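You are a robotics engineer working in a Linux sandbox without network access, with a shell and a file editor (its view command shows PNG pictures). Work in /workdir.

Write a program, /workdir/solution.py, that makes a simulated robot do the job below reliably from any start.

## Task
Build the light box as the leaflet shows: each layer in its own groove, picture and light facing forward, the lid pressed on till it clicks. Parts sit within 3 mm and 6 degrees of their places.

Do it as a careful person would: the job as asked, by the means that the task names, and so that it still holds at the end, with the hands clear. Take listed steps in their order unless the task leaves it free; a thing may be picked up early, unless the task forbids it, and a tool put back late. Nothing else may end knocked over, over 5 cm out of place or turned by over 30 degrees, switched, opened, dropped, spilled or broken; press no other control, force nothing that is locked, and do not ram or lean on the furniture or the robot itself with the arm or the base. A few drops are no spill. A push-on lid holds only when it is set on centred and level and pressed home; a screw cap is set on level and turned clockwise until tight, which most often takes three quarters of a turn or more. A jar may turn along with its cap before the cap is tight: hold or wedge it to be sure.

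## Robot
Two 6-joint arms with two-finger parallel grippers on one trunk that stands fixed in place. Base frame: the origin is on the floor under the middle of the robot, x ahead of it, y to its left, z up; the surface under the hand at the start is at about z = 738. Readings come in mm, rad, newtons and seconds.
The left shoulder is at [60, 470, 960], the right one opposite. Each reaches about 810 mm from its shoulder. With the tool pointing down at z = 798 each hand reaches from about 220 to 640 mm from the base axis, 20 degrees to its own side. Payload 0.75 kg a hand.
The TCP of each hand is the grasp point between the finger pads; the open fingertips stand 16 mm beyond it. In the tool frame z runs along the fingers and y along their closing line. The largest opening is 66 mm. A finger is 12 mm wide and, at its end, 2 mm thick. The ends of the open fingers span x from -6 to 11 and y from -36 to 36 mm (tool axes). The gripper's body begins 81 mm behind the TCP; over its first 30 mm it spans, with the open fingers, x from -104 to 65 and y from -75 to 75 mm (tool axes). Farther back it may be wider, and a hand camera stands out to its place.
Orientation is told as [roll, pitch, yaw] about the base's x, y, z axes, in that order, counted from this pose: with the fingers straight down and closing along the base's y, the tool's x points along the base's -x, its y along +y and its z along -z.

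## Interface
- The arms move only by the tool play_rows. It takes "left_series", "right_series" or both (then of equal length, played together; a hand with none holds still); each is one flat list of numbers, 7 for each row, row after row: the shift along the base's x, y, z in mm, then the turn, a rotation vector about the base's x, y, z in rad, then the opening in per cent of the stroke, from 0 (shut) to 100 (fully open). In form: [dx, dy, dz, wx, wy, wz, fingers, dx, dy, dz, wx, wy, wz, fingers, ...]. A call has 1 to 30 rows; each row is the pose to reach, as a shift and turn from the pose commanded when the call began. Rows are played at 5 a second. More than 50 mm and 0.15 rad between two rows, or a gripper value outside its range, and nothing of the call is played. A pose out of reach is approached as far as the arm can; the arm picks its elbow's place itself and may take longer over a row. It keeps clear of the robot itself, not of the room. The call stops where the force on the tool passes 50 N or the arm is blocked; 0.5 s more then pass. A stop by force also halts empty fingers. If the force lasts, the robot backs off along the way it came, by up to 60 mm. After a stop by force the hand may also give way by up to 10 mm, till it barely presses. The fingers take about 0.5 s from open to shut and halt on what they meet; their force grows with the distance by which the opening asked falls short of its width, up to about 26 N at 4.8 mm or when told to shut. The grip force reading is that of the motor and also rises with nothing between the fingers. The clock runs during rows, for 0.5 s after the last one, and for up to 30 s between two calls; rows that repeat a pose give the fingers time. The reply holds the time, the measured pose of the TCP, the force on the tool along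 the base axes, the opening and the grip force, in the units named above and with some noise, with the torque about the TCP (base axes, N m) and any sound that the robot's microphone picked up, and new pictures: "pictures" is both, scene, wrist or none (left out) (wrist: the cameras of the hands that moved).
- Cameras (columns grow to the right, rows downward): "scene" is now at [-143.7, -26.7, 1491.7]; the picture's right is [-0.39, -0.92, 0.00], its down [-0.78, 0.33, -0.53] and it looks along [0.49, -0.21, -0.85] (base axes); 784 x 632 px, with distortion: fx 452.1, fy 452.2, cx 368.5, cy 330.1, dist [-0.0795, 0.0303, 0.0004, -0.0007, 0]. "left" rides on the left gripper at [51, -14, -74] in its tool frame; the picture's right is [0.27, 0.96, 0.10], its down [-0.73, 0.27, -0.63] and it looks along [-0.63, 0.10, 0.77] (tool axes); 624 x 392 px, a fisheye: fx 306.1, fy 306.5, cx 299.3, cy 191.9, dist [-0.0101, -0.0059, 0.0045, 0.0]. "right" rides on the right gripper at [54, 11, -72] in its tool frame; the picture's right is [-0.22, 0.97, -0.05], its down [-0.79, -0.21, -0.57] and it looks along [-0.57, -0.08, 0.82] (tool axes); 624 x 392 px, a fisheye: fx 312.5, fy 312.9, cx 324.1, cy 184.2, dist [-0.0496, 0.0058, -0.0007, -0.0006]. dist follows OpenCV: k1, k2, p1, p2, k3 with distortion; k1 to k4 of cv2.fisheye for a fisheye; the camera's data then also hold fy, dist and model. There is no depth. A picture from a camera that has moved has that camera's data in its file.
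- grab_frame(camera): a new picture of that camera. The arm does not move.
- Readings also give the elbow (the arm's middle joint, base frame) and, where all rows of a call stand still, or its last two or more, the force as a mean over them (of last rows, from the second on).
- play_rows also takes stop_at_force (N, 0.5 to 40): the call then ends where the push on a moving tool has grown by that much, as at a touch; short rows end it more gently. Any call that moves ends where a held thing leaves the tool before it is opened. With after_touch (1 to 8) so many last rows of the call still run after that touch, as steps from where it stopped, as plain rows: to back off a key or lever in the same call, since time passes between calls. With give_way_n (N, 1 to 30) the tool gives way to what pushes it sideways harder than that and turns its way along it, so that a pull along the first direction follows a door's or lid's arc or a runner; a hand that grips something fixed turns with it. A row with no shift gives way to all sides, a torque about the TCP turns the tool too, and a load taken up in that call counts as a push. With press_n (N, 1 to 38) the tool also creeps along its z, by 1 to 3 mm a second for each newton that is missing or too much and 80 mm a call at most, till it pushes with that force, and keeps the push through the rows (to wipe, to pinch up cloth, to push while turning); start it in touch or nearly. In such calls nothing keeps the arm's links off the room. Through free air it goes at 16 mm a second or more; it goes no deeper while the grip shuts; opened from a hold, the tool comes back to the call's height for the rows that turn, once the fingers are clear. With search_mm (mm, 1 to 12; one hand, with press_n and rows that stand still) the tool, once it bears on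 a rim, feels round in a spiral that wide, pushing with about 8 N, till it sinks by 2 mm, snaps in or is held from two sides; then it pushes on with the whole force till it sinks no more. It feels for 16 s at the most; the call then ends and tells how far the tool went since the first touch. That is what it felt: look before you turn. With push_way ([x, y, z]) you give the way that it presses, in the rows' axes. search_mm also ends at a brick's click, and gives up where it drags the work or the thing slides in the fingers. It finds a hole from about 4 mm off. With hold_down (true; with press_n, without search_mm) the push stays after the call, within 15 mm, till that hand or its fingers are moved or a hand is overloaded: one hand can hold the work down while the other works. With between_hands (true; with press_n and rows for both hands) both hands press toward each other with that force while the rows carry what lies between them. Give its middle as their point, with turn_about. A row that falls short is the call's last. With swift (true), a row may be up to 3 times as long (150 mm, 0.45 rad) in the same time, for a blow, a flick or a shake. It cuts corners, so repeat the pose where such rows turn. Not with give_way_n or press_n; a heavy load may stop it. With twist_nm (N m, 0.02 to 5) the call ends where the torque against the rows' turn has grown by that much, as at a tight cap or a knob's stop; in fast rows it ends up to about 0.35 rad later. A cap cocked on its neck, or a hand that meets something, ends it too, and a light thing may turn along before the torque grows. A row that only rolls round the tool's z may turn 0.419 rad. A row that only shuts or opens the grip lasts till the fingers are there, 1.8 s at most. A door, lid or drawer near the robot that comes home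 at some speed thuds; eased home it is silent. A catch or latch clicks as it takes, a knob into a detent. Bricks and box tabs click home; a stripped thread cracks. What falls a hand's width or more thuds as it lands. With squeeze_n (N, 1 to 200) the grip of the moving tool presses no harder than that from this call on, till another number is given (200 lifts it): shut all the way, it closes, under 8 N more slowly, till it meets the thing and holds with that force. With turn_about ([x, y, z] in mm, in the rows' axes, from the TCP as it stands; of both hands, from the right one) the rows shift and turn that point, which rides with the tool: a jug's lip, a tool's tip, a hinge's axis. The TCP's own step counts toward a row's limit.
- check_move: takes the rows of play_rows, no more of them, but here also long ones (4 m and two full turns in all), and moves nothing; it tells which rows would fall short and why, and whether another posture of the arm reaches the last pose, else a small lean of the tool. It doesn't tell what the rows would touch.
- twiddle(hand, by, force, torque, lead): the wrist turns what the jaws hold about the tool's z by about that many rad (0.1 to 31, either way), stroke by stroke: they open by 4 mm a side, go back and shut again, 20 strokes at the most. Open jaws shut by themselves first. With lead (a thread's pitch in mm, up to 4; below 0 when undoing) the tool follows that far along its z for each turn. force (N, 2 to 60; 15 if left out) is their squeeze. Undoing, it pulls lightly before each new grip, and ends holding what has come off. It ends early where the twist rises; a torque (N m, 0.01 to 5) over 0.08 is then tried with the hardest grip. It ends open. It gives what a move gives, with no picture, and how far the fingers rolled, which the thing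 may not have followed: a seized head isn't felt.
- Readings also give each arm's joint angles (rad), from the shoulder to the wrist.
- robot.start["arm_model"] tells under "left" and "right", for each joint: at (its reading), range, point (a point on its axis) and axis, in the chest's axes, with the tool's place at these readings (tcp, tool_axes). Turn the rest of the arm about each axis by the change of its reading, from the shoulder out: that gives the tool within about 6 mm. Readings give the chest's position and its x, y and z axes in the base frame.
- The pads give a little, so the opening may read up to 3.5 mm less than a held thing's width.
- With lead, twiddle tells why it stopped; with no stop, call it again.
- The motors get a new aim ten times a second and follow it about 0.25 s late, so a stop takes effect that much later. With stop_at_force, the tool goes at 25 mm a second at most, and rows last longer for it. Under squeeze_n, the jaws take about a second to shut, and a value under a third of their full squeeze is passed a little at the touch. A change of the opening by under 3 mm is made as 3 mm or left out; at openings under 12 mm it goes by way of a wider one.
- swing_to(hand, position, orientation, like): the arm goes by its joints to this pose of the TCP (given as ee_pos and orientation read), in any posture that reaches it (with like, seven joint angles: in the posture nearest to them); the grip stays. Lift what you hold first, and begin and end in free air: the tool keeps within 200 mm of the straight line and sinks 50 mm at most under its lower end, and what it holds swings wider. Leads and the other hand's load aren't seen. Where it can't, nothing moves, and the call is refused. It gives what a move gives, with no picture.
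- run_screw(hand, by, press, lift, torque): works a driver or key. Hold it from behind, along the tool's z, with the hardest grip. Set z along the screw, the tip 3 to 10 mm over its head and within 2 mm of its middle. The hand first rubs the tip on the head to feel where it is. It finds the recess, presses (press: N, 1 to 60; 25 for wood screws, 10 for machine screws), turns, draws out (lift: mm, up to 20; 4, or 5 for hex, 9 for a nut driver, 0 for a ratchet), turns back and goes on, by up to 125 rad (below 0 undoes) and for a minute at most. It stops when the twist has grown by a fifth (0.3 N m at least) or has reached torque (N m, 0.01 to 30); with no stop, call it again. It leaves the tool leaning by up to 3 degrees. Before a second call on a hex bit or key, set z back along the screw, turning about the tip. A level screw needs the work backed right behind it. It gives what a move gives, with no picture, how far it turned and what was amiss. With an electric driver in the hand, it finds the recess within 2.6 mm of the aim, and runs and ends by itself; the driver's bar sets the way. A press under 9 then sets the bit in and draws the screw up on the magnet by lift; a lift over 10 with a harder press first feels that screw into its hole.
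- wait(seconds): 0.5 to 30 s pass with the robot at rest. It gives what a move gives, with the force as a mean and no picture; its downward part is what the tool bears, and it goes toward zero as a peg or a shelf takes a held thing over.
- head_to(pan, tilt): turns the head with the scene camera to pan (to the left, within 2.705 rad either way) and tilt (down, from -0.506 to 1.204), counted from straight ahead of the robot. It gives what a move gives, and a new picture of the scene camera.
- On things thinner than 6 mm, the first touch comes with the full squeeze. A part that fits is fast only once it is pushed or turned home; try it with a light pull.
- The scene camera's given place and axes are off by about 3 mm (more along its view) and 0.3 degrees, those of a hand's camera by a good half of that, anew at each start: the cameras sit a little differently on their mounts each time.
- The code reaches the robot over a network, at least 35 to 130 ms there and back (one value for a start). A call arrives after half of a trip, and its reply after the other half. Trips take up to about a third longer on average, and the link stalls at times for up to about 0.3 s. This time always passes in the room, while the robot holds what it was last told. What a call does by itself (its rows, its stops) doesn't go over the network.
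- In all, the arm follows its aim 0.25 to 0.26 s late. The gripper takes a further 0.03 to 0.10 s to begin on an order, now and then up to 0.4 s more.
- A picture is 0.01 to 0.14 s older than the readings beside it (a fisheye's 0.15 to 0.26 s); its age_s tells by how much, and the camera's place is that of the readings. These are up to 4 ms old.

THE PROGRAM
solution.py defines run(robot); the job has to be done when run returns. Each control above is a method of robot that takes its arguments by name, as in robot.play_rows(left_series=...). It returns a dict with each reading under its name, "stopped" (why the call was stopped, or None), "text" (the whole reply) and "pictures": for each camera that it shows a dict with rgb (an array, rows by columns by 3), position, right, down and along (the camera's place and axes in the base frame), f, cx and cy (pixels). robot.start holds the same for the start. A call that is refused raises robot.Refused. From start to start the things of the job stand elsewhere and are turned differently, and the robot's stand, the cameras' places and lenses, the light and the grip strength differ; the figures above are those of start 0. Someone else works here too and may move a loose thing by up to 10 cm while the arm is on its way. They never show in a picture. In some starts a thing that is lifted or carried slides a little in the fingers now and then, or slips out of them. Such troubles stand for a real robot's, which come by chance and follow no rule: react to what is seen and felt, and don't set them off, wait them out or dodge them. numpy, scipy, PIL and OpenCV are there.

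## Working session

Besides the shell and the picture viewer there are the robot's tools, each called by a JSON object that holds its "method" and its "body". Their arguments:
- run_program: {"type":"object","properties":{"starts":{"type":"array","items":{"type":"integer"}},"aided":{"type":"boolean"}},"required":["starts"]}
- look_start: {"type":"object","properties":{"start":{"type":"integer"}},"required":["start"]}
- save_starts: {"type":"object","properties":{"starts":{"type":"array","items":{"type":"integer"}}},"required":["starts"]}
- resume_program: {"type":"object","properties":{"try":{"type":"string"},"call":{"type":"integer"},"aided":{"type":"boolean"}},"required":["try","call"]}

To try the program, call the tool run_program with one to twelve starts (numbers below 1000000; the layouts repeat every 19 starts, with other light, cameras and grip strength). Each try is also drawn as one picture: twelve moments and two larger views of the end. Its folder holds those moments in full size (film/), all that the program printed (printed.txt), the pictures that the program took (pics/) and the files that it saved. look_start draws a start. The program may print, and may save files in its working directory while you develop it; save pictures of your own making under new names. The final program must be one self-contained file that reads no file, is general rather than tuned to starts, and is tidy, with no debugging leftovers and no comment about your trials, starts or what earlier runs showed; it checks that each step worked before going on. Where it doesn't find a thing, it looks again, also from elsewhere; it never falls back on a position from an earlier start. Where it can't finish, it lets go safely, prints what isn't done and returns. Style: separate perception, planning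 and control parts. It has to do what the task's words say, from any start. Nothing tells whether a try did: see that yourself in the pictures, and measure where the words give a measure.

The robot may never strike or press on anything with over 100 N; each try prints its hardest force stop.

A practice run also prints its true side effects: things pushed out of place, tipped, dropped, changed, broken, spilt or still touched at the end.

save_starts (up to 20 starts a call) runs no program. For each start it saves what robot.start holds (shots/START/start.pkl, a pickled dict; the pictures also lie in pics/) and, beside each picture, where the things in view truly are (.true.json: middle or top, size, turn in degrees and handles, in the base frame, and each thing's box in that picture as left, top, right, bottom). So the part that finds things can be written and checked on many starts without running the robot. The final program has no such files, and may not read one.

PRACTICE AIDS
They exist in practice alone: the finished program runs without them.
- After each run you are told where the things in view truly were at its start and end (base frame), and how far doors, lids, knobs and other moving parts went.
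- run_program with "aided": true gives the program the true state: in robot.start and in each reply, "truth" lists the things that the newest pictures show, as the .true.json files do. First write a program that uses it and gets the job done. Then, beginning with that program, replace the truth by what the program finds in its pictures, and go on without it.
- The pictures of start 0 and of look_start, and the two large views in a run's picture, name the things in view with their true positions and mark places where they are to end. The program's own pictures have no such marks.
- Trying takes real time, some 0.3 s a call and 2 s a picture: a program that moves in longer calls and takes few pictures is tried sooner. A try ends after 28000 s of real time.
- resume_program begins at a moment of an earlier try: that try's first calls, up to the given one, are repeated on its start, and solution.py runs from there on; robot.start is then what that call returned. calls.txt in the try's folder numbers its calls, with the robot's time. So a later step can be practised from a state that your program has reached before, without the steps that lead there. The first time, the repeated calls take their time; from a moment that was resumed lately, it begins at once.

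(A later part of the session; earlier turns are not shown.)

```bash
cd /workdir && cat src/h_job.py
```

```text
# ======================================================================== the job

# How well a part's pose is known before a look, and the share of its edges that the look has to show.
ON_BOARD = [0.5 * DEG, 1.5 * DEG, 2 * DEG, 4, 4, 1.5], 0.6
IN_HAND = [4 * DEG, 1.5 * DEG, 1.5 * DEG, 4, 5, 5], 0.45
JUST_SEEN = [0.3 * DEG, 0.7 * DEG, 0.7 * DEG, 2, 1, 1], 0.33

HOME = 2.6  # a part that stands lower than this over its seat is home
LID_PRESS = range(8, 65, 7), 44


class Job:
    def __init__(self, robot):
        self.robot, self.kit = robot, Kit()
        self.arms = [Arm(robot, "left"), Arm(robot, "right")]
        self.eyes, self.plan = Eyes(robot, self.arms, self.kit), Planner(self.arms, self.kit)
        self.order = ["panel", *PICTURES, "pane"]
        self.mishaps = Trouble, robot.Refused

    # ---- moving about

    def travel(self, arm, goal, opening=None):
        """Brings an arm to a goal through free air; the other one makes way if it has to."""
        other = self.plan.other(arm)
        for _ in range(3):
            route = self.plan.route(arm, goal)
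            if route is None and not other.held and goal is not arm.home:
                self.travel(other, other.home)
                route = self.plan.route(arm, goal)
            route = route or self.plan.route(arm, goal, 0.02)
            if route and (arm.swing(route, opening) or norm(arm.q - goal) < 0.1):
                return self.check_hold(arm)
            DEBUG("no way" if route is None else "stopped", arm.side)
            self.check_hold(arm)
            arm.slide(shift(z=25) @ arm.pose(), free=False)
        raise Trouble("there is no free way for the %s arm" % arm.side)

    def park(self):
        """Raises the hands and what they hold clear of the work, and moves them aside."""
        for arm in self.arms:
            balls = self.plan.balls(arm, arm.q)
            lacking = self.kit.case[2, 3] + CASE_HEIGHT + 30 - (balls[:, 2] - balls[:, 3]).min()
            if lacking > 0:
                arm.slide(shift(z=lacking) @ arm.pose(), free=False)
        for arm in sorted(self.arms, key=lambda arm: bool(arm.held)):
            self.travel(arm, arm.home, None if arm.held else 100)

    def make_room(self, arm, poses):
        other = self.plan.other(arm)
        beside = self.plan.balls(other, other.q)
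        if any(gap(self.plan.balls(arm, arm.kin.inverse(T), STROKE), beside) < 70 for T in poses):
            self.travel(other, other.home)

    def watch(self, watcher, holder, poses, round_by=40):
        others = [self.plan.balls(holder, holder.kin.inverse(T)) for T in poses]
        self.travel(watcher, self.plan.watchpost(watcher, others, round_by), 100)

    def watch_with_both(self, angles):
        for round_by, arm in sorted(zip(angles, self.arms), key=lambda pair: -pair[0]):
            other = self.plan.other(arm)
            self.watch(arm, other, [other.read], round_by)

    def check_hold(self, arm):
        if arm.held and arm.width < 0.4:
            arm.held = None
            raise Trouble("it has slipped out of the fingers")

    # ---- finding things

    def search(self, find, what):
        """Tries the overview, then new ones with the head turned elsewhere."""
        middle = np.array([470.0, -80.0, BOARD_LEVEL]) if self.kit.case is None else self.kit.case[:3, 3]
        for aside in (None, 0, 250, -250):
            if aside is not None:
                self.eyes.look_around(middle + Y * aside)
            if self.eyes.overview and find():
                return
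        raise Trouble("the %s is not to be seen" % what)

    def survey(self):
        """Finds the kit from afar, then measures it, and where the hands truly are, from several sides."""
        eyes = self.eyes
        for arm in self.arms:
            arm.swing([arm.home])
        self.search(eyes.find_case, "case")
        for name in self.order + ["lid"]:
            eyes.find_part(name)
        glances = []
        for angles in ((45, 45), (70, 20), (20, 70)):
            self.watch_with_both(angles)
            glances += eyes.anchor(self.arms)[1] if glances else eyes.calibrate()
        for name in self.order + ["lid"]:
            if eyes.find_part(name):
                eyes.refine(name, glances)
        DEBUG("survey", len(glances))

    def look_anew(self):
        """Clears the view, and finds the case and the loose parts again."""
        self.park()
        self.eyes.overview = None
        self.search(self.eyes.find_case, "case")
        for name in self.kit.loose:
            self.eyes.find_part(name)

    # ---- taking a part

    def sight(self, step, name, giver, spread, least):
        """Measures a part anew, and gives the tool pose that takes it, with its slant. What leans is taken upright."""
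        arm, grasp, _ = step
        if giver:
            place = self.eyes.sight(arm, name, giver.pose() @ giver.grip, spread, least)
            giver.grip = inv(giver.pose()) @ place
            return grasping(place, grasp), 0.0
        self.kit.loose[name] = self.eyes.sight(arm, name, self.kit.loose[name], spread, least)
        place = upright(self.kit.loose[name])
        slant = least_slant(arm, place, grasp)
        return grasping(place, grasp, slant), slant

    def take(self, step, name, giver=None):
        """Looks at a part from aslant and from close by, and shuts the fingers on it. Gives the hand's slant."""
        arm, other, away = step.arm, self.plan.other(step.arm), step.place[:3, :3] @ step.grasp.way
        tool = grasping(step.place, step.grasp)
        rough = IN_HAND if giver else ON_BOARD
        lookout = None if name == "lid" else self.plan.lookout(step, name, [self.plan.balls(other, other.q)])
        if lookout is not None:
            self.travel(arm, lookout, 100)
            tool, _ = self.sight(step, name, giver, *rough)
        self.travel(arm, arm.joints_near(pose(p=(BITE + 40) * away) @ tool), 100)
        tool, slant = self.sight(step, name, giver, *(rough if lookout is None else JUST_SEEN))
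        opening = 70 if name == "lid" else 42 + 60 * abs(slant)
        arm.slide(pose(p=(BITE + 12) * away) @ tool, opening)
        arrived = arm.feel(tool, 10)
        for _ in range(3 if arrived and abs(slant) > 6 * DEG else 0):
            tool, slant = self.sight(step, name, giver, *JUST_SEEN)
            DEBUG("centre", slant / DEG, tw(inv(arm.pose()) @ tool))
            if abs((inv(arm.pose()) @ tool)[1, 3]) < 1.5:
                break
            arm.slide(tool)
        thickness = (2 * KNOB_RADIUS if name == "lid" else THICKNESS[name]) * self.kit.scale
        if arrived:
            arm.fingers(0, squeeze_n=FULL_SQUEEZE)
        if not (arrived and max(0.4, thickness - 4) < arm.width < thickness + 3 + 25 * abs(slant)):
            arm.fingers(opening)
            arm.slide(pose(p=(BITE + 30) * away) @ tool)
            raise Trouble("the fingers missed it" if arrived else "the fingers met something")
        arm.held, arm.way, arm.grip = name, step.grasp.way, inv(step.grasp.pose)
        return slant

    def draw_out(self, arm, normal):
        """Lifts the held part clear of its holder, and tells whether it came.

        Where it binds, the arm eases off and tries farther out or in.
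        """
        start, height = arm.pose(), 0.0
        outward = normal * np.sign(normal @ arm.kin.to_wrist(start))
        for aside, pull in ((0.7, 14), (3, 20), (-1, 14), (5, 26)):
            before = -np.inf
            while height > before + 3:
                arm.slide(pose(p=aside * outward + (height + pull) * Z) @ start, stride=4, free=False)
                self.check_hold(arm)
                before, height = height, arm.pose()[2, 3] - start[2, 3]
                DEBUG("drawn", aside, arm.pose()[:3, 3] - start[:3, 3], arm.force, arm.width)
                if height > HOLDER_HEIGHT + 6:
                    return True
            arm.ease()
        return False

    def pick(self, step, name):
        """Takes a part and lifts it. Slanted fingers wedge a layer in its holder, so they hold it lightly there."""
        arm, tool = step.arm, grasping(step.place, step.grasp)
        self.make_room(arm, [tool, shift(z=130) @ tool, shift(-90, 0, 70) @ tool])
        wedged = abs(self.take(step, name)) > 6 * DEG
        start = arm.pose()
        if wedged:
            arm.fingers(0, squeeze_n=10)
        if not self.draw_out(arm, self.kit.loose.pop(name)[:3, 0]):
            self.let_go(arm, 45)
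            raise Trouble("it binds in its holder")
        if wedged:
            arm.fingers(0, squeeze_n=FULL_SQUEEZE)
        arm.slide(shift(z=150 if name == "lid" else 125) @ start, stride=20)
        self.check_hold(arm)

    def hand_over(self, step, name):
        taker = step.arm
        giver = self.plan.other(taker)
        self.travel(giver, giver.joints_near(step.place @ inv(giver.grip)))
        self.take(step._replace(place=giver.pose() @ giver.grip), name, giver)
        away = (giver.pose() @ giver.grip)[:3, :3] @ giver.way
        giver.fingers(45)
        giver.held = None
        giver.slide(pose(p=45 * away) @ giver.pose() @ shift(z=-15))
        taker.still = False
        taker.rest()
        self.check_hold(taker)

    # ---- putting it in

    def measure(self, arm):
        """Where the held part is; it is measured once more if it has slid in the fingers."""
        for _ in range(3):
            expected, place = arm.pose() @ arm.grip, self.eyes.gauge(arm, self.plan.other(arm))
            self.check_hold(arm)
            if place is None:
                raise Trouble("it is not seen in the hand")
            if norm(place[:3, 3] - expected[:3, 3]) < 9:
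                break
        return place

    def present(self, arm, hover, lowest):
        """Brings the held part over the case, with the other hand watching."""
        poses = [T @ inv(arm.grip) for T in (hover, lowest)]
        self.travel(arm, arm.joints_near(poses[0]))
        self.watch(self.plan.other(arm), arm, poses)
        self.measure(arm)

    def let_go(self, arm, opening):
        arm.fingers(opening)
        arm.held = None
        arm.slide(shift(z=30) @ arm.pose(), free=False)
        arm.slide(shift(z=35) @ arm.pose(), 100)

    def thread(self, arm, seat, rim, depth):
        """Lines the held part up over the rim of its seat and leads it in, until its lower corners are seen inside."""
        low, high = extent(arm.held) * self.kit.scale
        feet = corners(low, high * (1, 1, 0))

        def miss(height):
            off = inv(seat @ shift(z=height)) @ self.measure(arm)
            DEBUG("miss", round(height), tw(off))
            return np.abs(apply(off, feet) - feet).max(0)

        self.present(arm, seat @ shift(z=rim + HOVER), seat @ shift(z=min(rim, RELEASE)))
        for _ in range(8):
            arm.carry(seat @ shift(z=rim + 6), stride=6)
            if np.any(miss(rim + 6) > (1.8, 2.8, 4.5)):
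                arm.carry(seat @ shift(z=rim + 14), stride=6)
                continue
            arm.feel(seat @ shift(z=rim - depth) @ inv(arm.grip), 7)
            if np.all(miss(rim - depth) < (3, 3.5, 1 + 0.4 * depth)):
                return
            arm.slide(shift(z=14 + depth) @ arm.pose(), stride=6, free=False)
            self.measure(arm)
        raise Trouble("it does not go into its seat")

    def height_in_seat(self, name, seat, postings=(None, (60, 30), (30, 60))):
        """How far a part stands over its seat, or None where it isn't seen there. In doubt it looks from other sides."""
        heights = []
        for angles in postings:
            if angles:
                self.watch_with_both(angles)
            height = self.eyes.inspect(name, seat)
            DEBUG("seated", name, "[", None if height is None else round(height, 1), "]")
            heights += [] if height is None else [height]
            if heights and heights[-1] < HOME:
                break
        return min(heights, default=None)

    def leave(self, arm, groove, seat, opening):
        """Lets go of a part in its seat and looks whether it is home. If it stands proud, the fingertips push it down."""
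        name, grasp = arm.held, inv(arm.grip)
        self.let_go(arm, opening)
        self.kit.seated[name] = groove
        height = self.height_in_seat(name, seat)
        if height is not None and height > HOME:
            DEBUG("tamp", name)
            top = (KNOB_TOP if name == "lid" else LAYER_HEIGHT) * self.kit.scale
            tool = seat @ shift(z=top - apply(grasp, FINGERTIP * Z)[2]) @ grasp
            self.travel(arm, arm.joints_near(shift(z=50) @ tool), 0)
            arm.feel(tool, 10)
            arm.clicked = False
            arm.press(*(LID_PRESS if name == "lid" else ([6], 20)))
            self.let_go(arm, 0)
            height = self.height_in_seat(name, seat)
        if height is None or height > HOME:
            del self.kit.seated[name]
            raise Trouble("it is not seen home in its seat")

    def fit_layer(self, name, groove):
        kit = self.kit
        steps = self.plan.layer_steps(name, groove, self.holder())
        DEBUG("plan", name, steps)
        if not self.holder():
            self.pick(steps[0], name)
        for step in steps[1:]:
            self.hand_over(step, name)
        arm, rim = steps[-1].arm, (CASE_HEIGHT - CASE_FLOOR) * kit.scale
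        self.thread(arm, kit.seat(groove), rim, 16)
        fingertips = apply(inv(arm.grip), FINGERTIP * Z)[2]
        arm.feel(kit.seat(groove, rim - 1 - fingertips) @ inv(arm.grip), 12)
        DEBUG("release", tw(inv(kit.seat(groove)) @ arm.pose() @ arm.grip))
        self.leave(arm, groove, kit.seat(groove), 20)

    def fit_lid(self):
        step, seat = self.plan.lid_step(self.holder())
        DEBUG("plan", "lid", [step])
        arm = step.arm
        if not arm.held:
            self.pick(step, "lid")
        arm.clicked = False
        self.thread(arm, seat, LID_SKIRT * self.kit.scale, 7)
        arm.press(*LID_PRESS)
        if not arm.clicked and (inv(seat) @ self.measure(arm))[2, 3] > 1.5:
            raise Trouble("it does not click")
        self.leave(arm, None, seat, 75)

    # ---- the whole

    def holder(self):
        return next((arm for arm in self.arms if arm.held), None)

    def recover(self, name, groove):
        """Finds a part again after a mishap: in a hand, on the board, or in its seat."""
        kit = self.kit
        self.look_anew()
        if self.holder():
            return

        def stands_free():
            if self.eyes.find_part(name) and kit.in_case(kit.loose[name]):
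                del kit.loose[name]
            return name in kit.loose

        kit.loose.pop(name, None)
        if not stands_free():
            height = self.height_in_seat(name, kit.seat(groove), [(45, 45), (60, 30)])
            if height is not None and height < HOME:
                kit.seated[name] = groove
            else:
                self.park()
                self.search(stands_free, name)

    def fit(self, name):
        """Puts one part in its place; after a mishap it looks round anew and tries again."""
        groove = None if name == "lid" else self.order.index(name)
        for attempt, self.plan.aside in enumerate((0, 0, 14, -14, 25)):
            try:
                if attempt or name not in self.kit.loose:
                    self.recover(name, groove)
                if name in self.kit.seated:
                    return None
                return self.fit_lid() if name == "lid" else self.fit_layer(name, groove)
            except self.mishaps as trouble:
                reason = trouble
                DEBUG("TROUBLE", name, trouble)
        raise Trouble("%s: %s" % (name, reason))

    def clear_away(self):
        """Lays down what is still held, and parks the hands."""
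        self.park()
        arm = self.holder()
        place = arm and self.plan.resting_place(arm)
        if place is not None:
            self.travel(arm, arm.joints_near(shift(z=120) @ place @ inv(arm.grip)))
            arm.feel(place @ inv(arm.grip), 10)
            self.let_go(arm, 60)
            self.park()

    def build(self):
        try:
            self.survey()
            for name in self.order + ["lid"]:
                self.fit(name)
            print("The light box is built.")
        except self.mishaps as trouble:
            missing = [name for name in self.order + ["lid"] if name not in self.kit.seated]
            print("Not fitted: %s (%s)" % (", ".join(missing), trouble))
        try:
            if self.kit.case is not None:
                self.clear_away()
        except self.mishaps as trouble:
            print("The hands are not parked (%s)" % trouble)


def run(robot):
    Job(robot).build()
```

```bash
cd /workdir && cat src/g_control.py
```

```text
# ======================================================================== control

class Lag:
    """How far the joints rest from their aim: they sag under the arm's weight, and stick, the more so under load.

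    A Kalman filter learns these amounts, together with the error in the pose that the arm is reckoned to aim at.
    """

    AMOUNTS = np.array([[0, 18.7, 7.5, 9, 2.8, 0], [2.3, 10, 4.6, 2.2, 3.7, 2.1], [0, 8.7, 2.6, 0, 0, 0]]) * 1e-3
    SPREADS = np.array([[0, 3, 2, 3, 3, 1], [1, 2.5, 1.5, 1, 1, 1], [0, 2, 1.5, 1, 1, 0]]) * 1e-3
    JITTER = np.diag([0.002] * 3 + [0.6] * 3) ** 2
    RIPPLE = np.array([1, 2, 2, 2, 2, 2]) * 1e-3

    def __init__(self, kin):
        self.kin, self.amounts = kin, self.AMOUNTS.ravel()
        self.doubt = block_diag(9 * self.JITTER, np.diag(self.SPREADS.ravel() ** 2))

    def factors(self, q, direction):
        load = self.kin.load(q)
        return np.hstack([np.diag(load), -np.diag(direction), -np.diag(direction * np.abs(load))])

    def at(self, q, direction=np.zeros(6)):
        return self.factors(q, direction) @ self.amounts

    def lose_aim(self):
        self.doubt = block_diag(9 * self.JITTER, self.doubt[6:, 6:])

    def learn(self, aim, q, direction):
        """Takes in where the joints came to rest, and gives the corrected aim."""
        axes, points, T = self.kin.screws(aim)
        to_joints = np.linalg.inv(np.hstack([axes, np.cross(axes, T[:3, 3] - points)]).T)
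        H = np.hstack([to_joints, self.factors(q, direction)])
        noise = to_joints @ self.JITTER @ to_joints.T + np.diag(self.RIPPLE ** 2 + (direction == 0))
        self.doubt[:6, :6] += 0.05 * self.JITTER
        gain = self.doubt @ H.T @ np.linalg.inv(H @ self.doubt @ H.T + noise)
        change = gain @ (q - aim - self.at(q, direction))
        self.amounts, self.doubt = self.amounts + change[6:], self.doubt - gain @ H @ self.doubt
        return self.kin.inverse(pose(rot(change[:3]) @ T[:3, :3], T[:3, 3] + change[3:6]))


class Arm:
    """Moves one arm. The commands lead the wanted joint angles by the joints' lag."""

    LEAST_MOVE = np.array([1, 1.5, 1.5, 2, 2, 2]) * 1e-3
    GIVE = np.array([5, 4, 2.5, 11, 10, 0]) * 1e-6  # rad for each N mm on a joint

    def __init__(self, robot, side):
        self.robot, self.side = robot, side
        self.kin = Kinematics(robot.start, side)
        self.error, self.lag = ReadingError(self.kin), Lag(self.kin)
        self.clicked = False
        self.note(robot.start)
        self.mount = inv(self.read) @ View(robot.start["pictures"][side]).told
        self.home = self.kin.inverse(pose(FINGERS_DOWN, self.kin.shoulder * (1, 1.25, 1) + (220, 0, 90)))
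        self.aim = self.q - self.lag.at(self.q)
        self.opening, self.still = 100.0, True
        self.held = self.grip = self.way = None

    def note(self, reply):
        R = Rotation.from_euler("xyz", reply[self.side + "_orientation"]).as_matrix()
        self.read = pose(R @ FINGERS_DOWN, reply[self.side + "_ee_pos"])
        self.q = self.kin.inverse(self.read)
        self.width = reply[self.side + "_grip_width"]
        self.force = np.array(reply[self.side + "_wrist_force"])
        self.clicked |= any(sound in str(reply.get("heard")) for sound in ("snap", "click"))

    def rest(self):
        if not self.still:
            self.note(self.robot.wait(seconds=0.5))
            self.still = True

    def pose(self):
        return self.read @ self.error.mean(self.q)

    def reading_for(self, T):
        return T @ inv(self.error.mean(self.kin.inverse(T)))

    def joints_for(self, T):
        """Joints that truly bring the tool to a pose, or None."""
        if self.kin.spare(T) < -20:
            return None
        T = self.reading_for(T)
        q = self.kin.inverse(T)
        return q if self.kin.spare(T) > 0 and self.kin.allows(q) else None

    def joints_near(self, T):
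        return self.kin.nearest(self.reading_for(T))

    def command(self, aims, **options):
        """Plays a row for each aim. Tells whether all were played in full."""
        origin = self.kin.forward(self.aim)
        poses, rows = [origin], []
        for T in map(self.kin.forward, aims):
            poses += stages(poses[-1], T, 48, 0.145)
        for T in poses[1:]:
            rows += [*(T[:3, 3] - origin[:3, 3]), *rotvec(T[:3, :3] @ origin[:3, :3].T), self.opening]
        reply = self.robot.play_rows(**{self.side + "_series": [float(value) for value in rows]}, **options)
        self.note(reply)
        self.aim, self.still = aims[-1], False
        complete = not reply["stopped"] and "out of reach" not in reply["text"]
        if not complete:
            self.aim = self.q - self.lag.at(self.q)
            self.lag.lose_aim()
        return complete

    def play(self, path, opening=None, free=True, **options):
        """Follows a path of joint angles; `free` says that nothing is touched. Tells whether it got to the end."""
        self.opening = self.opening if opening is None else opening
        for first in range(0, len(path), 27):
            q, direction, aims = self.q, np.zeros(6), [self.aim]
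            for want in path[first:first + 27]:
                moving = np.abs(want - q) > self.LEAST_MOVE
                direction, q = np.where(moving, np.sign(want - q), direction), np.where(moving, want, q)
                aims.append(np.where(direction != 0, want - self.lag.at(want, direction), self.aim))
            if not self.command(aims[1:], **options):
                return False
        if free:
            self.rest()
            self.aim = self.lag.learn(self.aim, self.q, direction)
        return True

    def ease(self):
        """Stops pushing or pulling."""
        self.command([self.q - self.lag.at(self.q)] * 2)

    def swing(self, waypoints, opening=None):
        """Moves through waypoints by the joints, starting and ending gently."""
        points = np.array([self.q, *waypoints])
        fine = np.vstack([np.linspace(a, b, 20, endpoint=False) for a, b in zip(points, points[1:])] + [points[-1:]])
        poses = [self.kin.forward(q) for q in fine]
        steps = np.array([twist(inv(a) @ b) for a, b in zip(poses, poses[1:])])
        effort = np.max([norm(steps[:, :3]) / 0.105, norm(steps[:, 3:]) / 30,
                         np.abs(np.diff(fine, axis=0)).max(1) / 0.16], 0)
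        along = np.r_[0, np.cumsum(effort + 1e-9)]
        pace = np.r_[0.25, 0.6, np.ones(max(0, int(along[-1] - 0.7))), 0.6, 0.25]
        marks = np.cumsum(pace) / pace.sum() * along[-1]
        return self.play(np.column_stack([np.interp(marks, along, joint) for joint in fine.T]), opening)

    def slide(self, T, opening=None, stride=12.0, **options):
        """Moves the tool straight to a pose, or as near to it as the arm stretches."""
        path = [self.kin.nearest(stage) for stage in stages(self.read, self.reading_for(T), stride, 0.07, 2)]
        if np.abs(np.diff([self.q, *path], axis=0)).max() > 1.0:
            raise Trouble("the wrist is at its end")
        return self.play(path, opening, **options)

    def feel(self, T, force):
        """Slides to a pose and stops at a touch. Tells whether it got there.

        Friction in the joints reads like a touch, so after a stop it sets off again for as long as it makes way.
        """
        force += 14 * ramp(self.kin.spare(T), 85, 10)
        left = np.inf
        for attempt in range(6):
            if attempt:
                self.slide(stages(self.pose(), T, 4, 1)[0], free=False)
            self.slide(T, stride=4.5, stop_at_force=float(force + 4 * bool(attempt)), free=False)
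            before, left = left, norm(self.pose()[:3, 3] - T[:3, 3])
            if left < 3 or left > before - 2:
                break
        return left < 7

    def press(self, forces, most):
        """Presses straight down, harder and harder, till a click is heard or the `most` force is felt."""
        start = self.aim
        axes, points, T = self.kin.screws(self.q)
        give = -self.GIVE * np.cross(axes, T[:3, 3] - points)[:, 2]
        for force in forces:
            if self.clicked or self.force[2] > most:
                break
            if not self.command(list(np.linspace(self.aim, start + force * give, 4)[[1, 2, 3, 3, 3]])):
                return
            DEBUG("pressed", force, self.force, self.read[:3, 3], self.width)
        self.command(list(np.linspace(self.aim, start, 4)[1:]))

    def fingers(self, opening, **options):
        self.opening = opening
        self.command([self.aim] * 3, **options)

    def carry(self, place, **options):
        """Moves the held part straight to a place."""
        return self.slide(place @ inv(self.grip), **options)
```

```bash
cd /workdir && cat src/a_geometry.py src/b_models.py
```

```text
"""Builds the light box: six layers go into their grooves, back to front, and the lid is pressed on.

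The parts of this file: geometry, models of the kit and the hand, perception, planning, control, the job.
Lengths are in mm and angles in rad. The axes of the case and of every part in its place are
x from the front to the back, y to the left and z up; the origin is the middle of the underside.
"""
import heapq
import itertools
from collections import namedtuple

import cv2
import numpy as np
from scipy import ndimage
from scipy.linalg import block_diag
from scipy.spatial import ConvexHull
from scipy.spatial.distance import cdist
from scipy.spatial.transform import Rotation

DEG = np.pi / 180
X, Y, Z = np.eye(3)
FINGERS_DOWN = np.diag([-1.0, 1.0, -1.0])


class Trouble(Exception):
    """A step did not work."""


# ======================================================================== geometry

def rot(vector):
    return cv2.Rodrigues(np.asarray(vector, float))[0]


def rotvec(matrix):
    return Rotation.from_matrix(matrix).as_rotvec()


def rx(a):
    c, s = np.cos(a), np.sin(a)
    return np.array([[1, 0, 0], [0, c, -s], [0, s, c]])


def ry(a):
    c, s = np.cos(a), np.sin(a)
    return np.array([[c, 0, s], [0, 1, 0], [-s, 0, c]])


def rz(a):
    c, s = np.cos(a), np.sin(a)
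    return np.array([[c, -s, 0], [s, c, 0], [0, 0, 1]])


def pose(R=None, p=(0, 0, 0)):
    T = np.eye(4)
    if R is not None:
        T[:3, :3] = R
    T[:3, 3] = p
    return T


def shift(x=0.0, y=0.0, z=0.0):
    return pose(p=(x, y, z))


def inv(T):
    return pose(T[:3, :3].T, -T[:3, :3].T @ T[:3, 3])


def apply(T, points):
    return np.asarray(points, float) @ T[:3, :3].T + T[:3, 3]


def norm(v):
    return np.linalg.norm(v, axis=-1)


def unit(v):
    v = np.asarray(v, float)
    return v / np.maximum(norm(v), 1e-12)[..., None]


def twist(T):
    """Turn and shift of a pose as six numbers."""
    return np.r_[rotvec(T[:3, :3]), T[:3, 3]]


def untwist(d):
    return pose(rot(d[:3]), d[3:6])


def stages(A, B, stride, turn, least=1):
    """Poses on the straight way from A to B, no farther apart than a stride and a turn."""
    way = twist(inv(A) @ B)
    count = max(least, int(max(norm(way[3:]) / stride, norm(way[:3]) / turn)) + 1)
    return [A @ untwist(way * (k + 1) / count) for k in range(count)]


def heading(T):
    return np.arctan2(-T[0, 1], T[1, 1])


def upright(T):
    return pose(rz(heading(T)), T[:3, 3])


def tilt(T):
    return np.arccos(np.clip(T[2, 2], -1, 1))


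def corners(low, high):
    return np.array(list(itertools.product(*zip(low, high))), float)


def grid(*axes):
    return np.stack(np.meshgrid(*axes, indexing="ij"), -1).reshape(-1, len(axes)).astype(float)


class Kinematics:
    """Closed-form model of one arm. Joints: waist, shoulder, elbow, forearm roll, wrist bend, wrist roll."""

    JOINTS = [0, 1, 3, 4, 5, 6]

    def __init__(self, start, side):
        model = start["arm_model"][side]
        point, axis = np.array(model["point"]), np.array(model["axis"])
        upper, fore, hand = point[3] - point[1], point[5] - point[3], np.array(model["tcp"]) - point[5]
        self.shoulder = point[1] + start["chest position"]
        self.upper, self.fore, self.hand = norm(upper), norm(fore), norm(hand)
        self.crank = np.arctan2(np.cross(axis[1], Z) @ upper, upper[2]) - model["at"][1]
        self.low, self.high = np.array(model["range"])[self.JOINTS].T

    def links(self, q):
        """Elbow point, wrist point and tool pose."""
        waist = rz(q[0])
        elbow = self.shoulder + waist @ ry(q[1] + self.crank)[:, 2] * self.upper
        forearm = waist @ ry(q[1] + q[2])
        wrist = elbow + forearm[:, 2] * self.fore
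        R = forearm @ rz(q[3]) @ ry(q[4]) @ rz(q[5])
        return elbow, wrist, pose(R, wrist + R[:, 2] * self.hand)

    def forward(self, q):
        return self.links(q)[2]

    def to_wrist(self, T):
        return T[:3, 3] - T[:3, 2] * self.hand - self.shoulder

    def spare(self, T):
        """How much farther the arm could stretch; the shoulder's stop keeps the elbow bent when the wrist is low."""
        w = self.to_wrist(T)
        bend = np.clip(np.arctan2(norm(w[:2]), w[2]) - self.crank - self.high[1] + 0.015, 0.1, 1.3)
        return self.upper * np.cos(bend) + np.sqrt(self.fore ** 2 - (self.upper * np.sin(bend)) ** 2) - norm(w)

    def inverse(self, T):
        """Joints for a tool pose with the elbow up; for a pose out of reach, those of the stretched arm."""
        w = self.to_wrist(T)
        a, b = self.upper, self.fore
        d = min(max(norm(w), 60.0), a + b - 0.5)
        slope = np.arctan2(np.hypot(w[0], w[1]), w[2])
        q0 = np.arctan2(w[1], w[0])
        q1 = slope - np.arccos((a * a + d * d - b * b) / (2 * a * d)) - self.crank
        q2 = slope + np.arccos((b * b + d * d - a * a) / (2 * b * d)) - q1
        M = (rz(q0) @ ry(q1 + q2)).T @ T[:3, :3]
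        bend = np.arccos(min(max(M[2, 2], -1.0), 1.0))
        return np.array([q0, q1, q2, np.arctan2(M[1, 2], M[0, 2]), bend, np.arctan2(M[2, 1], -M[2, 0])])

    def nearest(self, T):
        """Joints that come as near to a tool pose as the arm can."""
        within = pose(p=-unit(self.to_wrist(T)) * max(0.0, -self.spare(T))) @ T
        return np.clip(self.inverse(within), self.low + 0.012, self.high - 0.012)

    def allows(self, q, margin=0.04):
        margins = margin * np.array([1, 0, 1, 1, 1, 1])
        return bool(np.all((q > self.low + margins) & (q < self.high - margins)) and q[4] > 0.22 + margin)

    def screws(self, q):
        """The joints' axes, a point on each, and the tool pose."""
        elbow, wrist, T = self.links(q)
        sideways = rz(q[0])[:, 1]
        axes = np.array([Z, sideways, sideways, unit(wrist - elbow), T[:3, :3] @ rz(-q[5])[:, 1], T[:3, 2]])
        return axes, np.array([self.shoulder, self.shoulder, elbow, wrist, wrist, wrist]), T

    def jacobian(self, q):
        """Twist of the tool, in its own axes, for each joint."""
        axes, points, T = self.screws(q)
        return np.hstack([axes @ T[:3, :3], np.cross(axes, T[:3, 3] - points) @ T[:3, :3]]).T

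    def load(self, q):
        """The arm's own weight on each joint, about 1 when it is large."""
        axes, points, T = self.screws(q)
        levers = np.outer([1, 1, 0, 0, 0, 0], points[2] - self.shoulder) + 1.4 * (points[3] - points) + 72 * T[:3, 2]
        return -np.cross(axes, levers)[:, 2] / [700, 700, 400, 70, 70, 70]


# ======================================================================== models of the kit and the hand
# Sizes of the kit are those at scale 1; its scale is measured with the cameras.

CASE_HALF = np.array([41.8, 75.0])
CASE_HEIGHT = 111.3
CASE_WALL = 3.6
CASE_FLOOR = 9.5
FUNNEL_DEPTH = 7.7
RIB_TIP, RIB_FACE, GROOVE_BED = 62.9, 61.1, 67.7
Groove = namedtuple("Groove", "x mouth width")
GROOVES = [Groove(29.5, 11.2, 6.5)] + [Groove(16.12 - 11.45 * i, 7.8, 3.1) for i in range(5)]

LAYER_HALF, LAYER_HEIGHT = 66.8, 100.2
THICKNESS = {"panel": 5.6, "night": 2.2, "hill": 2.2, "fir": 2.2, "stag": 2.2, "pane": 1.8}
FRAMES = ("hill", "fir", "stag")
PICTURES = ("night",) + FRAMES
WINDOW_CORNER = 57.2, 87.3
HOLDER_HALF, HOLDER_HEIGHT = np.array([11.0, 43.0]), 17.0

LID_HALF = np.array([46.3, 79.4])
LID_HEIGHT, LID_SKIRT = 12.2, 8.9
KNOB_RADIUS, KNOB_TOP = 11.1, 29.0

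BOARD_LEVEL = 747.0  # roughly; the cameras measure it
STROKE, FULL_SQUEEZE = 66.0, 200
FINGERTIP = 16.0
BITE = 20.0  # how far the fingertips reach over a layer's edge


def hull(points):
    """Bounding planes of a convex solid."""
    return np.unique(ConvexHull(points).equations.round(6), axis=0)


class Shape:
    """Convex solids, and points on the edges of their faces.

    An edge point counts while its own face is seen and the face beyond the edge is turned
    toward the eye by less than `limit` (0: only as an outline). `look` names what the own face
    looks like, and `span` is the face's width, which has to fill a few pixels.
    """

    FIELDS = ("point", "step", "inward", "face", "beyond", "limit", "span", "weight", "look")

    def __init__(self):
        self.solids, self.rows = [], []

    def edge(self, a, b, inward, face, beyond, look, count, limit=0.0, span=1e3, weight=1.0):
        a, b = np.array(a, float), np.array(b, float)
        for share in (np.arange(count) + 1) / (count + 1):
            self.rows.append((a + (b - a) * share, (b - a) / count, inward, face, beyond, limit, span, weight, look))

    def prism(self, outline, bottom, top, look, spacing):
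        """An upright prism on a counter-clockwise outline."""
        outline = np.column_stack([outline, np.zeros(len(outline))])
        self.solids.append(hull(np.vstack([outline + Z * bottom, outline + Z * top])))
        sides = np.roll(outline, -1, 0) - outline
        normals = unit(np.cross(sides, Z))
        rising = max(2, int((top - bottom) / spacing))
        for i, (a, side, normal) in enumerate(zip(outline, sides, normals)):
            count = max(2, int(norm(side) / spacing))
            span = min(np.ptp(outline @ normal), top - bottom)
            weight = 3.0 if norm(side) < 0.1 * np.ptp(outline @ normal) else 1.0
            for height, cap in ((top, Z), (bottom, -Z)):
                ends = a + Z * height, a + side + Z * height
                self.edge(*ends, -normal, cap, normal, look, count, weight=weight)
                self.edge(*ends, -cap, normal, cap, look, count, weight=weight)
                self.edge(*ends, -normal, cap, -normal, "crease", count, span=span, weight=0.5 * weight)
            ends = a + Z * bottom, a + Z * top
            self.edge(*ends, unit(side), normal, normals[i - 1], look, rising)
            self.edge(*ends, -unit(sides[i - 1]), normals[i - 1], normal, look, rising)

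    def done(self):
        for name, column in zip(self.FIELDS, zip(*self.rows)):
            setattr(self, name, np.array(column))
        return self


def rectangle(half):
    return np.array([(1, -1), (1, 1), (-1, 1), (-1, -1)]) * np.asarray(half)


def case_shape():
    shape = Shape()
    (d, w), top, low = CASE_HALF, CASE_HEIGHT, CASE_HEIGHT - FUNNEL_DEPTH
    back, mouth = d - CASE_WALL, w - CASE_WALL
    shape.solids += [hull(corners((back, -w, 0), (d, w, top))), hull(corners((-d, -w, 0), (d, w, CASE_FLOOR)))]

    def outline(a, b, one, other, count):
        shape.edge(a, b, -other, one, other, "darker", count)
        shape.edge(a, b, -one, other, one, "darker", count)

    outline((d, -w, top), (d, w, top), Z, X, 24)
    for s in (-1, 1):
        out = s * Y
        outline((s * d, -60, 0), (s * d, 60, 0), -Z, s * X, 14)
        outline((-28, s * w, 0), (28, s * w, 0), -Z, out, 8)
        outline((-d, s * w, top), (d, s * w, top), Z, out, 16)
        for end in (-1, 1):
            outline((end * d, s * w, 8), (end * d, s * w, top), end * X, out, 14)
        shape.solids.append(hull(np.vstack([corners((-d, s * GROOVE_BED, 0), (d, s * w, low)),
                                            corners((-d, s * mouth, top), (d, s * w, top))])))
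        shape.edge((-d, s * GROOVE_BED, 12), (-d, s * GROOVE_BED, low), -out, -X, Z, "brighter", 12, 2, 7)
        shape.edge((-d, s * RIB_FACE, 12), (-d, s * RIB_FACE, low), out, -X, -out, "brighter", 10, span=7)
        bounds = [Groove(back, 0, 0)] + GROOVES + [Groove(-d, 0, 0)]
        for behind, before in zip(bounds, bounds[1:]):
            a, b = before.x + before.mouth / 2, behind.x - behind.mouth / 2
            a_low, b_low = before.x + before.width / 2, behind.x - behind.width / 2
            shape.solids.append(hull(np.vstack([corners((a_low, s * RIB_FACE, 0), (b_low, s * mouth, low)),
                                                corners((a, s * RIB_TIP, top), (b, s * mouth, top))])))
            for x, x_low, inward, groove in ((a, a_low, X, before), (b, b_low, -X, behind)):
                if x > -d:
                    shape.edge((x, s * RIB_TIP, top), (x, s * mouth, top), inward, Z, Z, "brighter", 3, 2, 4.5)
                if groove.width:
                    shape.edge((x_low, s * RIB_FACE, 15), (x_low, s * RIB_FACE, low), inward,
                               unit(-0.3 * out - inward), -inward, "brighter", 5, 0.05, weight=0.6)
            shape.edge((a, s * mouth, top), (b, s * mouth, top), -out, Z, Z, "brighter", 2, 2)
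            shape.edge((a, s * RIB_TIP, top), (b, s * RIB_TIP, top), out, Z, Z, "brighter", 2, 2)
    return shape.done()


def layer_shape(name):
    shape, half = Shape(), THICKNESS[name] / 2
    shape.prism(rectangle((half, LAYER_HALF)), 0, LAYER_HEIGHT, name, 4.5)

    def patch(side, y, bottom, top, look):
        for z, inward in ((bottom, Z), (top, -Z)):
            shape.edge((side * half, -y, z), (side * half, y, z), inward, side * X, -side * X, look, int(y / 2.5), span=9)
        for s in (-1, 1):
            shape.edge((side * half, s * y, bottom), (side * half, s * y, top), -s * Y, side * X, -side * X, look,
                       int((top - bottom) / 5), span=9)

    if name == "panel":
        patch(-1, 59.7, 7.7, 86.9, "brighter")
        patch(1, 28.8, 27.3, 57.0, "darker")
    for side in (-1, 1) if name in FRAMES else ():
        x, (y, z) = side * half, WINDOW_CORNER
        shape.edge((x, -y, z), (x, y, z), Z, side * X, -Z, name, 22, span=9)
        for s in (-1, 1):
            shape.edge((x, s * y, 55), (x, s * y, z), s * Y, side * X, -s * Y, name, 6, span=9)
    shape.done().look[shape.face[:, 0] > 0.5 if name in PICTURES else []] = "pale"
    return shape


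def lid_shape():
    shape = Shape()
    shape.prism(rectangle(LID_HALF), 0, LID_HEIGHT, "dark", 4.0)
    around = np.arange(20) * 18 * DEG
    shape.prism(KNOB_RADIUS * np.column_stack([np.cos(around), np.sin(around)]), LID_HEIGHT, KNOB_TOP, "brass", 4.0)
    return shape.done()


def holder_shape():
    shape = Shape()
    shape.solids.append(hull(corners((*-HOLDER_HALF, -1), (*HOLDER_HALF, HOLDER_HEIGHT))))
    return shape


def hand_shape(width):
    """What a hand hides from a camera, with the fingers that far apart."""
    shape = Shape()
    for s in (-1, 1):
        inner = s * width / 2
        shape.solids.append(hull(np.vstack([corners((-7, inner + s * 0.8, 17), (7, inner + s * 4, 17)),
                                            corners((-26, inner + s * 6, -45), (26, inner + s * 27, -45))])))
        shape.solids.append(hull(corners((-27, inner + s * 6, -85), (27, inner + s * 37, -34))))
    shape.solids.append(hull(corners((-40, -75, -125), (36, 75, -80))))
    return shape


SHAPES = {name: layer_shape(name) for name in THICKNESS}
SHAPES.update(case=case_shape(), lid=lid_shape(), holder=holder_shape())


def extent(name):
    """Lowest and highest corner of the box around a part."""
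    if name == "case":
        return np.array([(*-CASE_HALF, 0), (*CASE_HALF, CASE_HEIGHT)])
    if name == "lid":
        return np.array([(*-LID_HALF, 0), (*LID_HALF, LID_HEIGHT)])
    if name == "holder":
        return np.array([(*-HOLDER_HALF, 0), (*HOLDER_HALF, HOLDER_HEIGHT)])
    return np.array([(-THICKNESS[name] / 2, -LAYER_HALF, 0), (THICKNESS[name] / 2, LAYER_HALF, LAYER_HEIGHT)])


HAND_BALLS = np.array([(0, y, -103, 28) for y in (-50, -17, 17, 50)]
                      + [(46, 0, -86, 22), (-48, 0, -118, 22), (-80, 0, -108, 28), (0, 0, -150, 40)], float)
FINGER_BALLS = np.array([(0, 1, 10, 6), (0, 4, -4, 10), (0, 9, -24, 17), (0, 17, -55, 26)], float)


def hand_balls(width):
    """Balls (middle and radius) that cover a hand."""
    finger = FINGER_BALLS + (0, width / 2, 0, 0)
    return np.vstack([HAND_BALLS, finger, finger * (1, -1, 1, 1)])


def part_balls(name, scale):
    low, high = extent(name) * scale
    axes = [np.linspace(a + 4, b - 4, int((b - a) / 16) + 1) if b - a > 16 else [(a + b) / 2] for a, b in zip(low, high)]
    return grid(*axes, [8])


def moved(T, balls):
    return np.column_stack([apply(T, balls[:, :3]), balls[:, 3]])


def between_pads(grip):
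    """The nearest pose of a layer, in tool axes, that lies flat between the shut fingers."""
    normal = grip[:3, 0] * np.sign(grip[1, 0])
    flat = pose(rot(np.cross(normal, Y))) @ grip
    return shift(y=-flat[1, 3]) @ flat


class Kit:
    """Where the things are, as last seen. `seated` gives the groove of each layer that is in the case."""

    def __init__(self):
        self.scale, self.case = 1.0, None
        self.loose, self.seated, self.holders = {}, {}, {}

    def note(self, name, place):
        self.loose[name] = place
        if name != "lid":
            self.holders[name] = upright(place)

    def in_case(self, place):
        return bool(np.all(np.abs((inv(self.case) @ place)[:2, 3]) < CASE_HALF * self.scale))

    def seat(self, groove, height=0.0):
        """The place of a layer in a groove, or of the lid (groove None), raised by a height."""
        x, z = (0, CASE_HEIGHT - LID_SKIRT) if groove is None else (GROOVES[groove].x, CASE_FLOOR)
        return self.case @ shift(x * self.scale, 0, z * self.scale + height)

    def things(self, without=()):
        """Name and pose of all that is not in a hand."""
        things = [("case", self.case)] + list(self.loose.items()) + [("holder", T) for T in self.holders.values()]
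        things += [(name, self.seat(groove)) for name, groove in self.seated.items()]
        return [(name, T) for name, T in things if name not in without]
```

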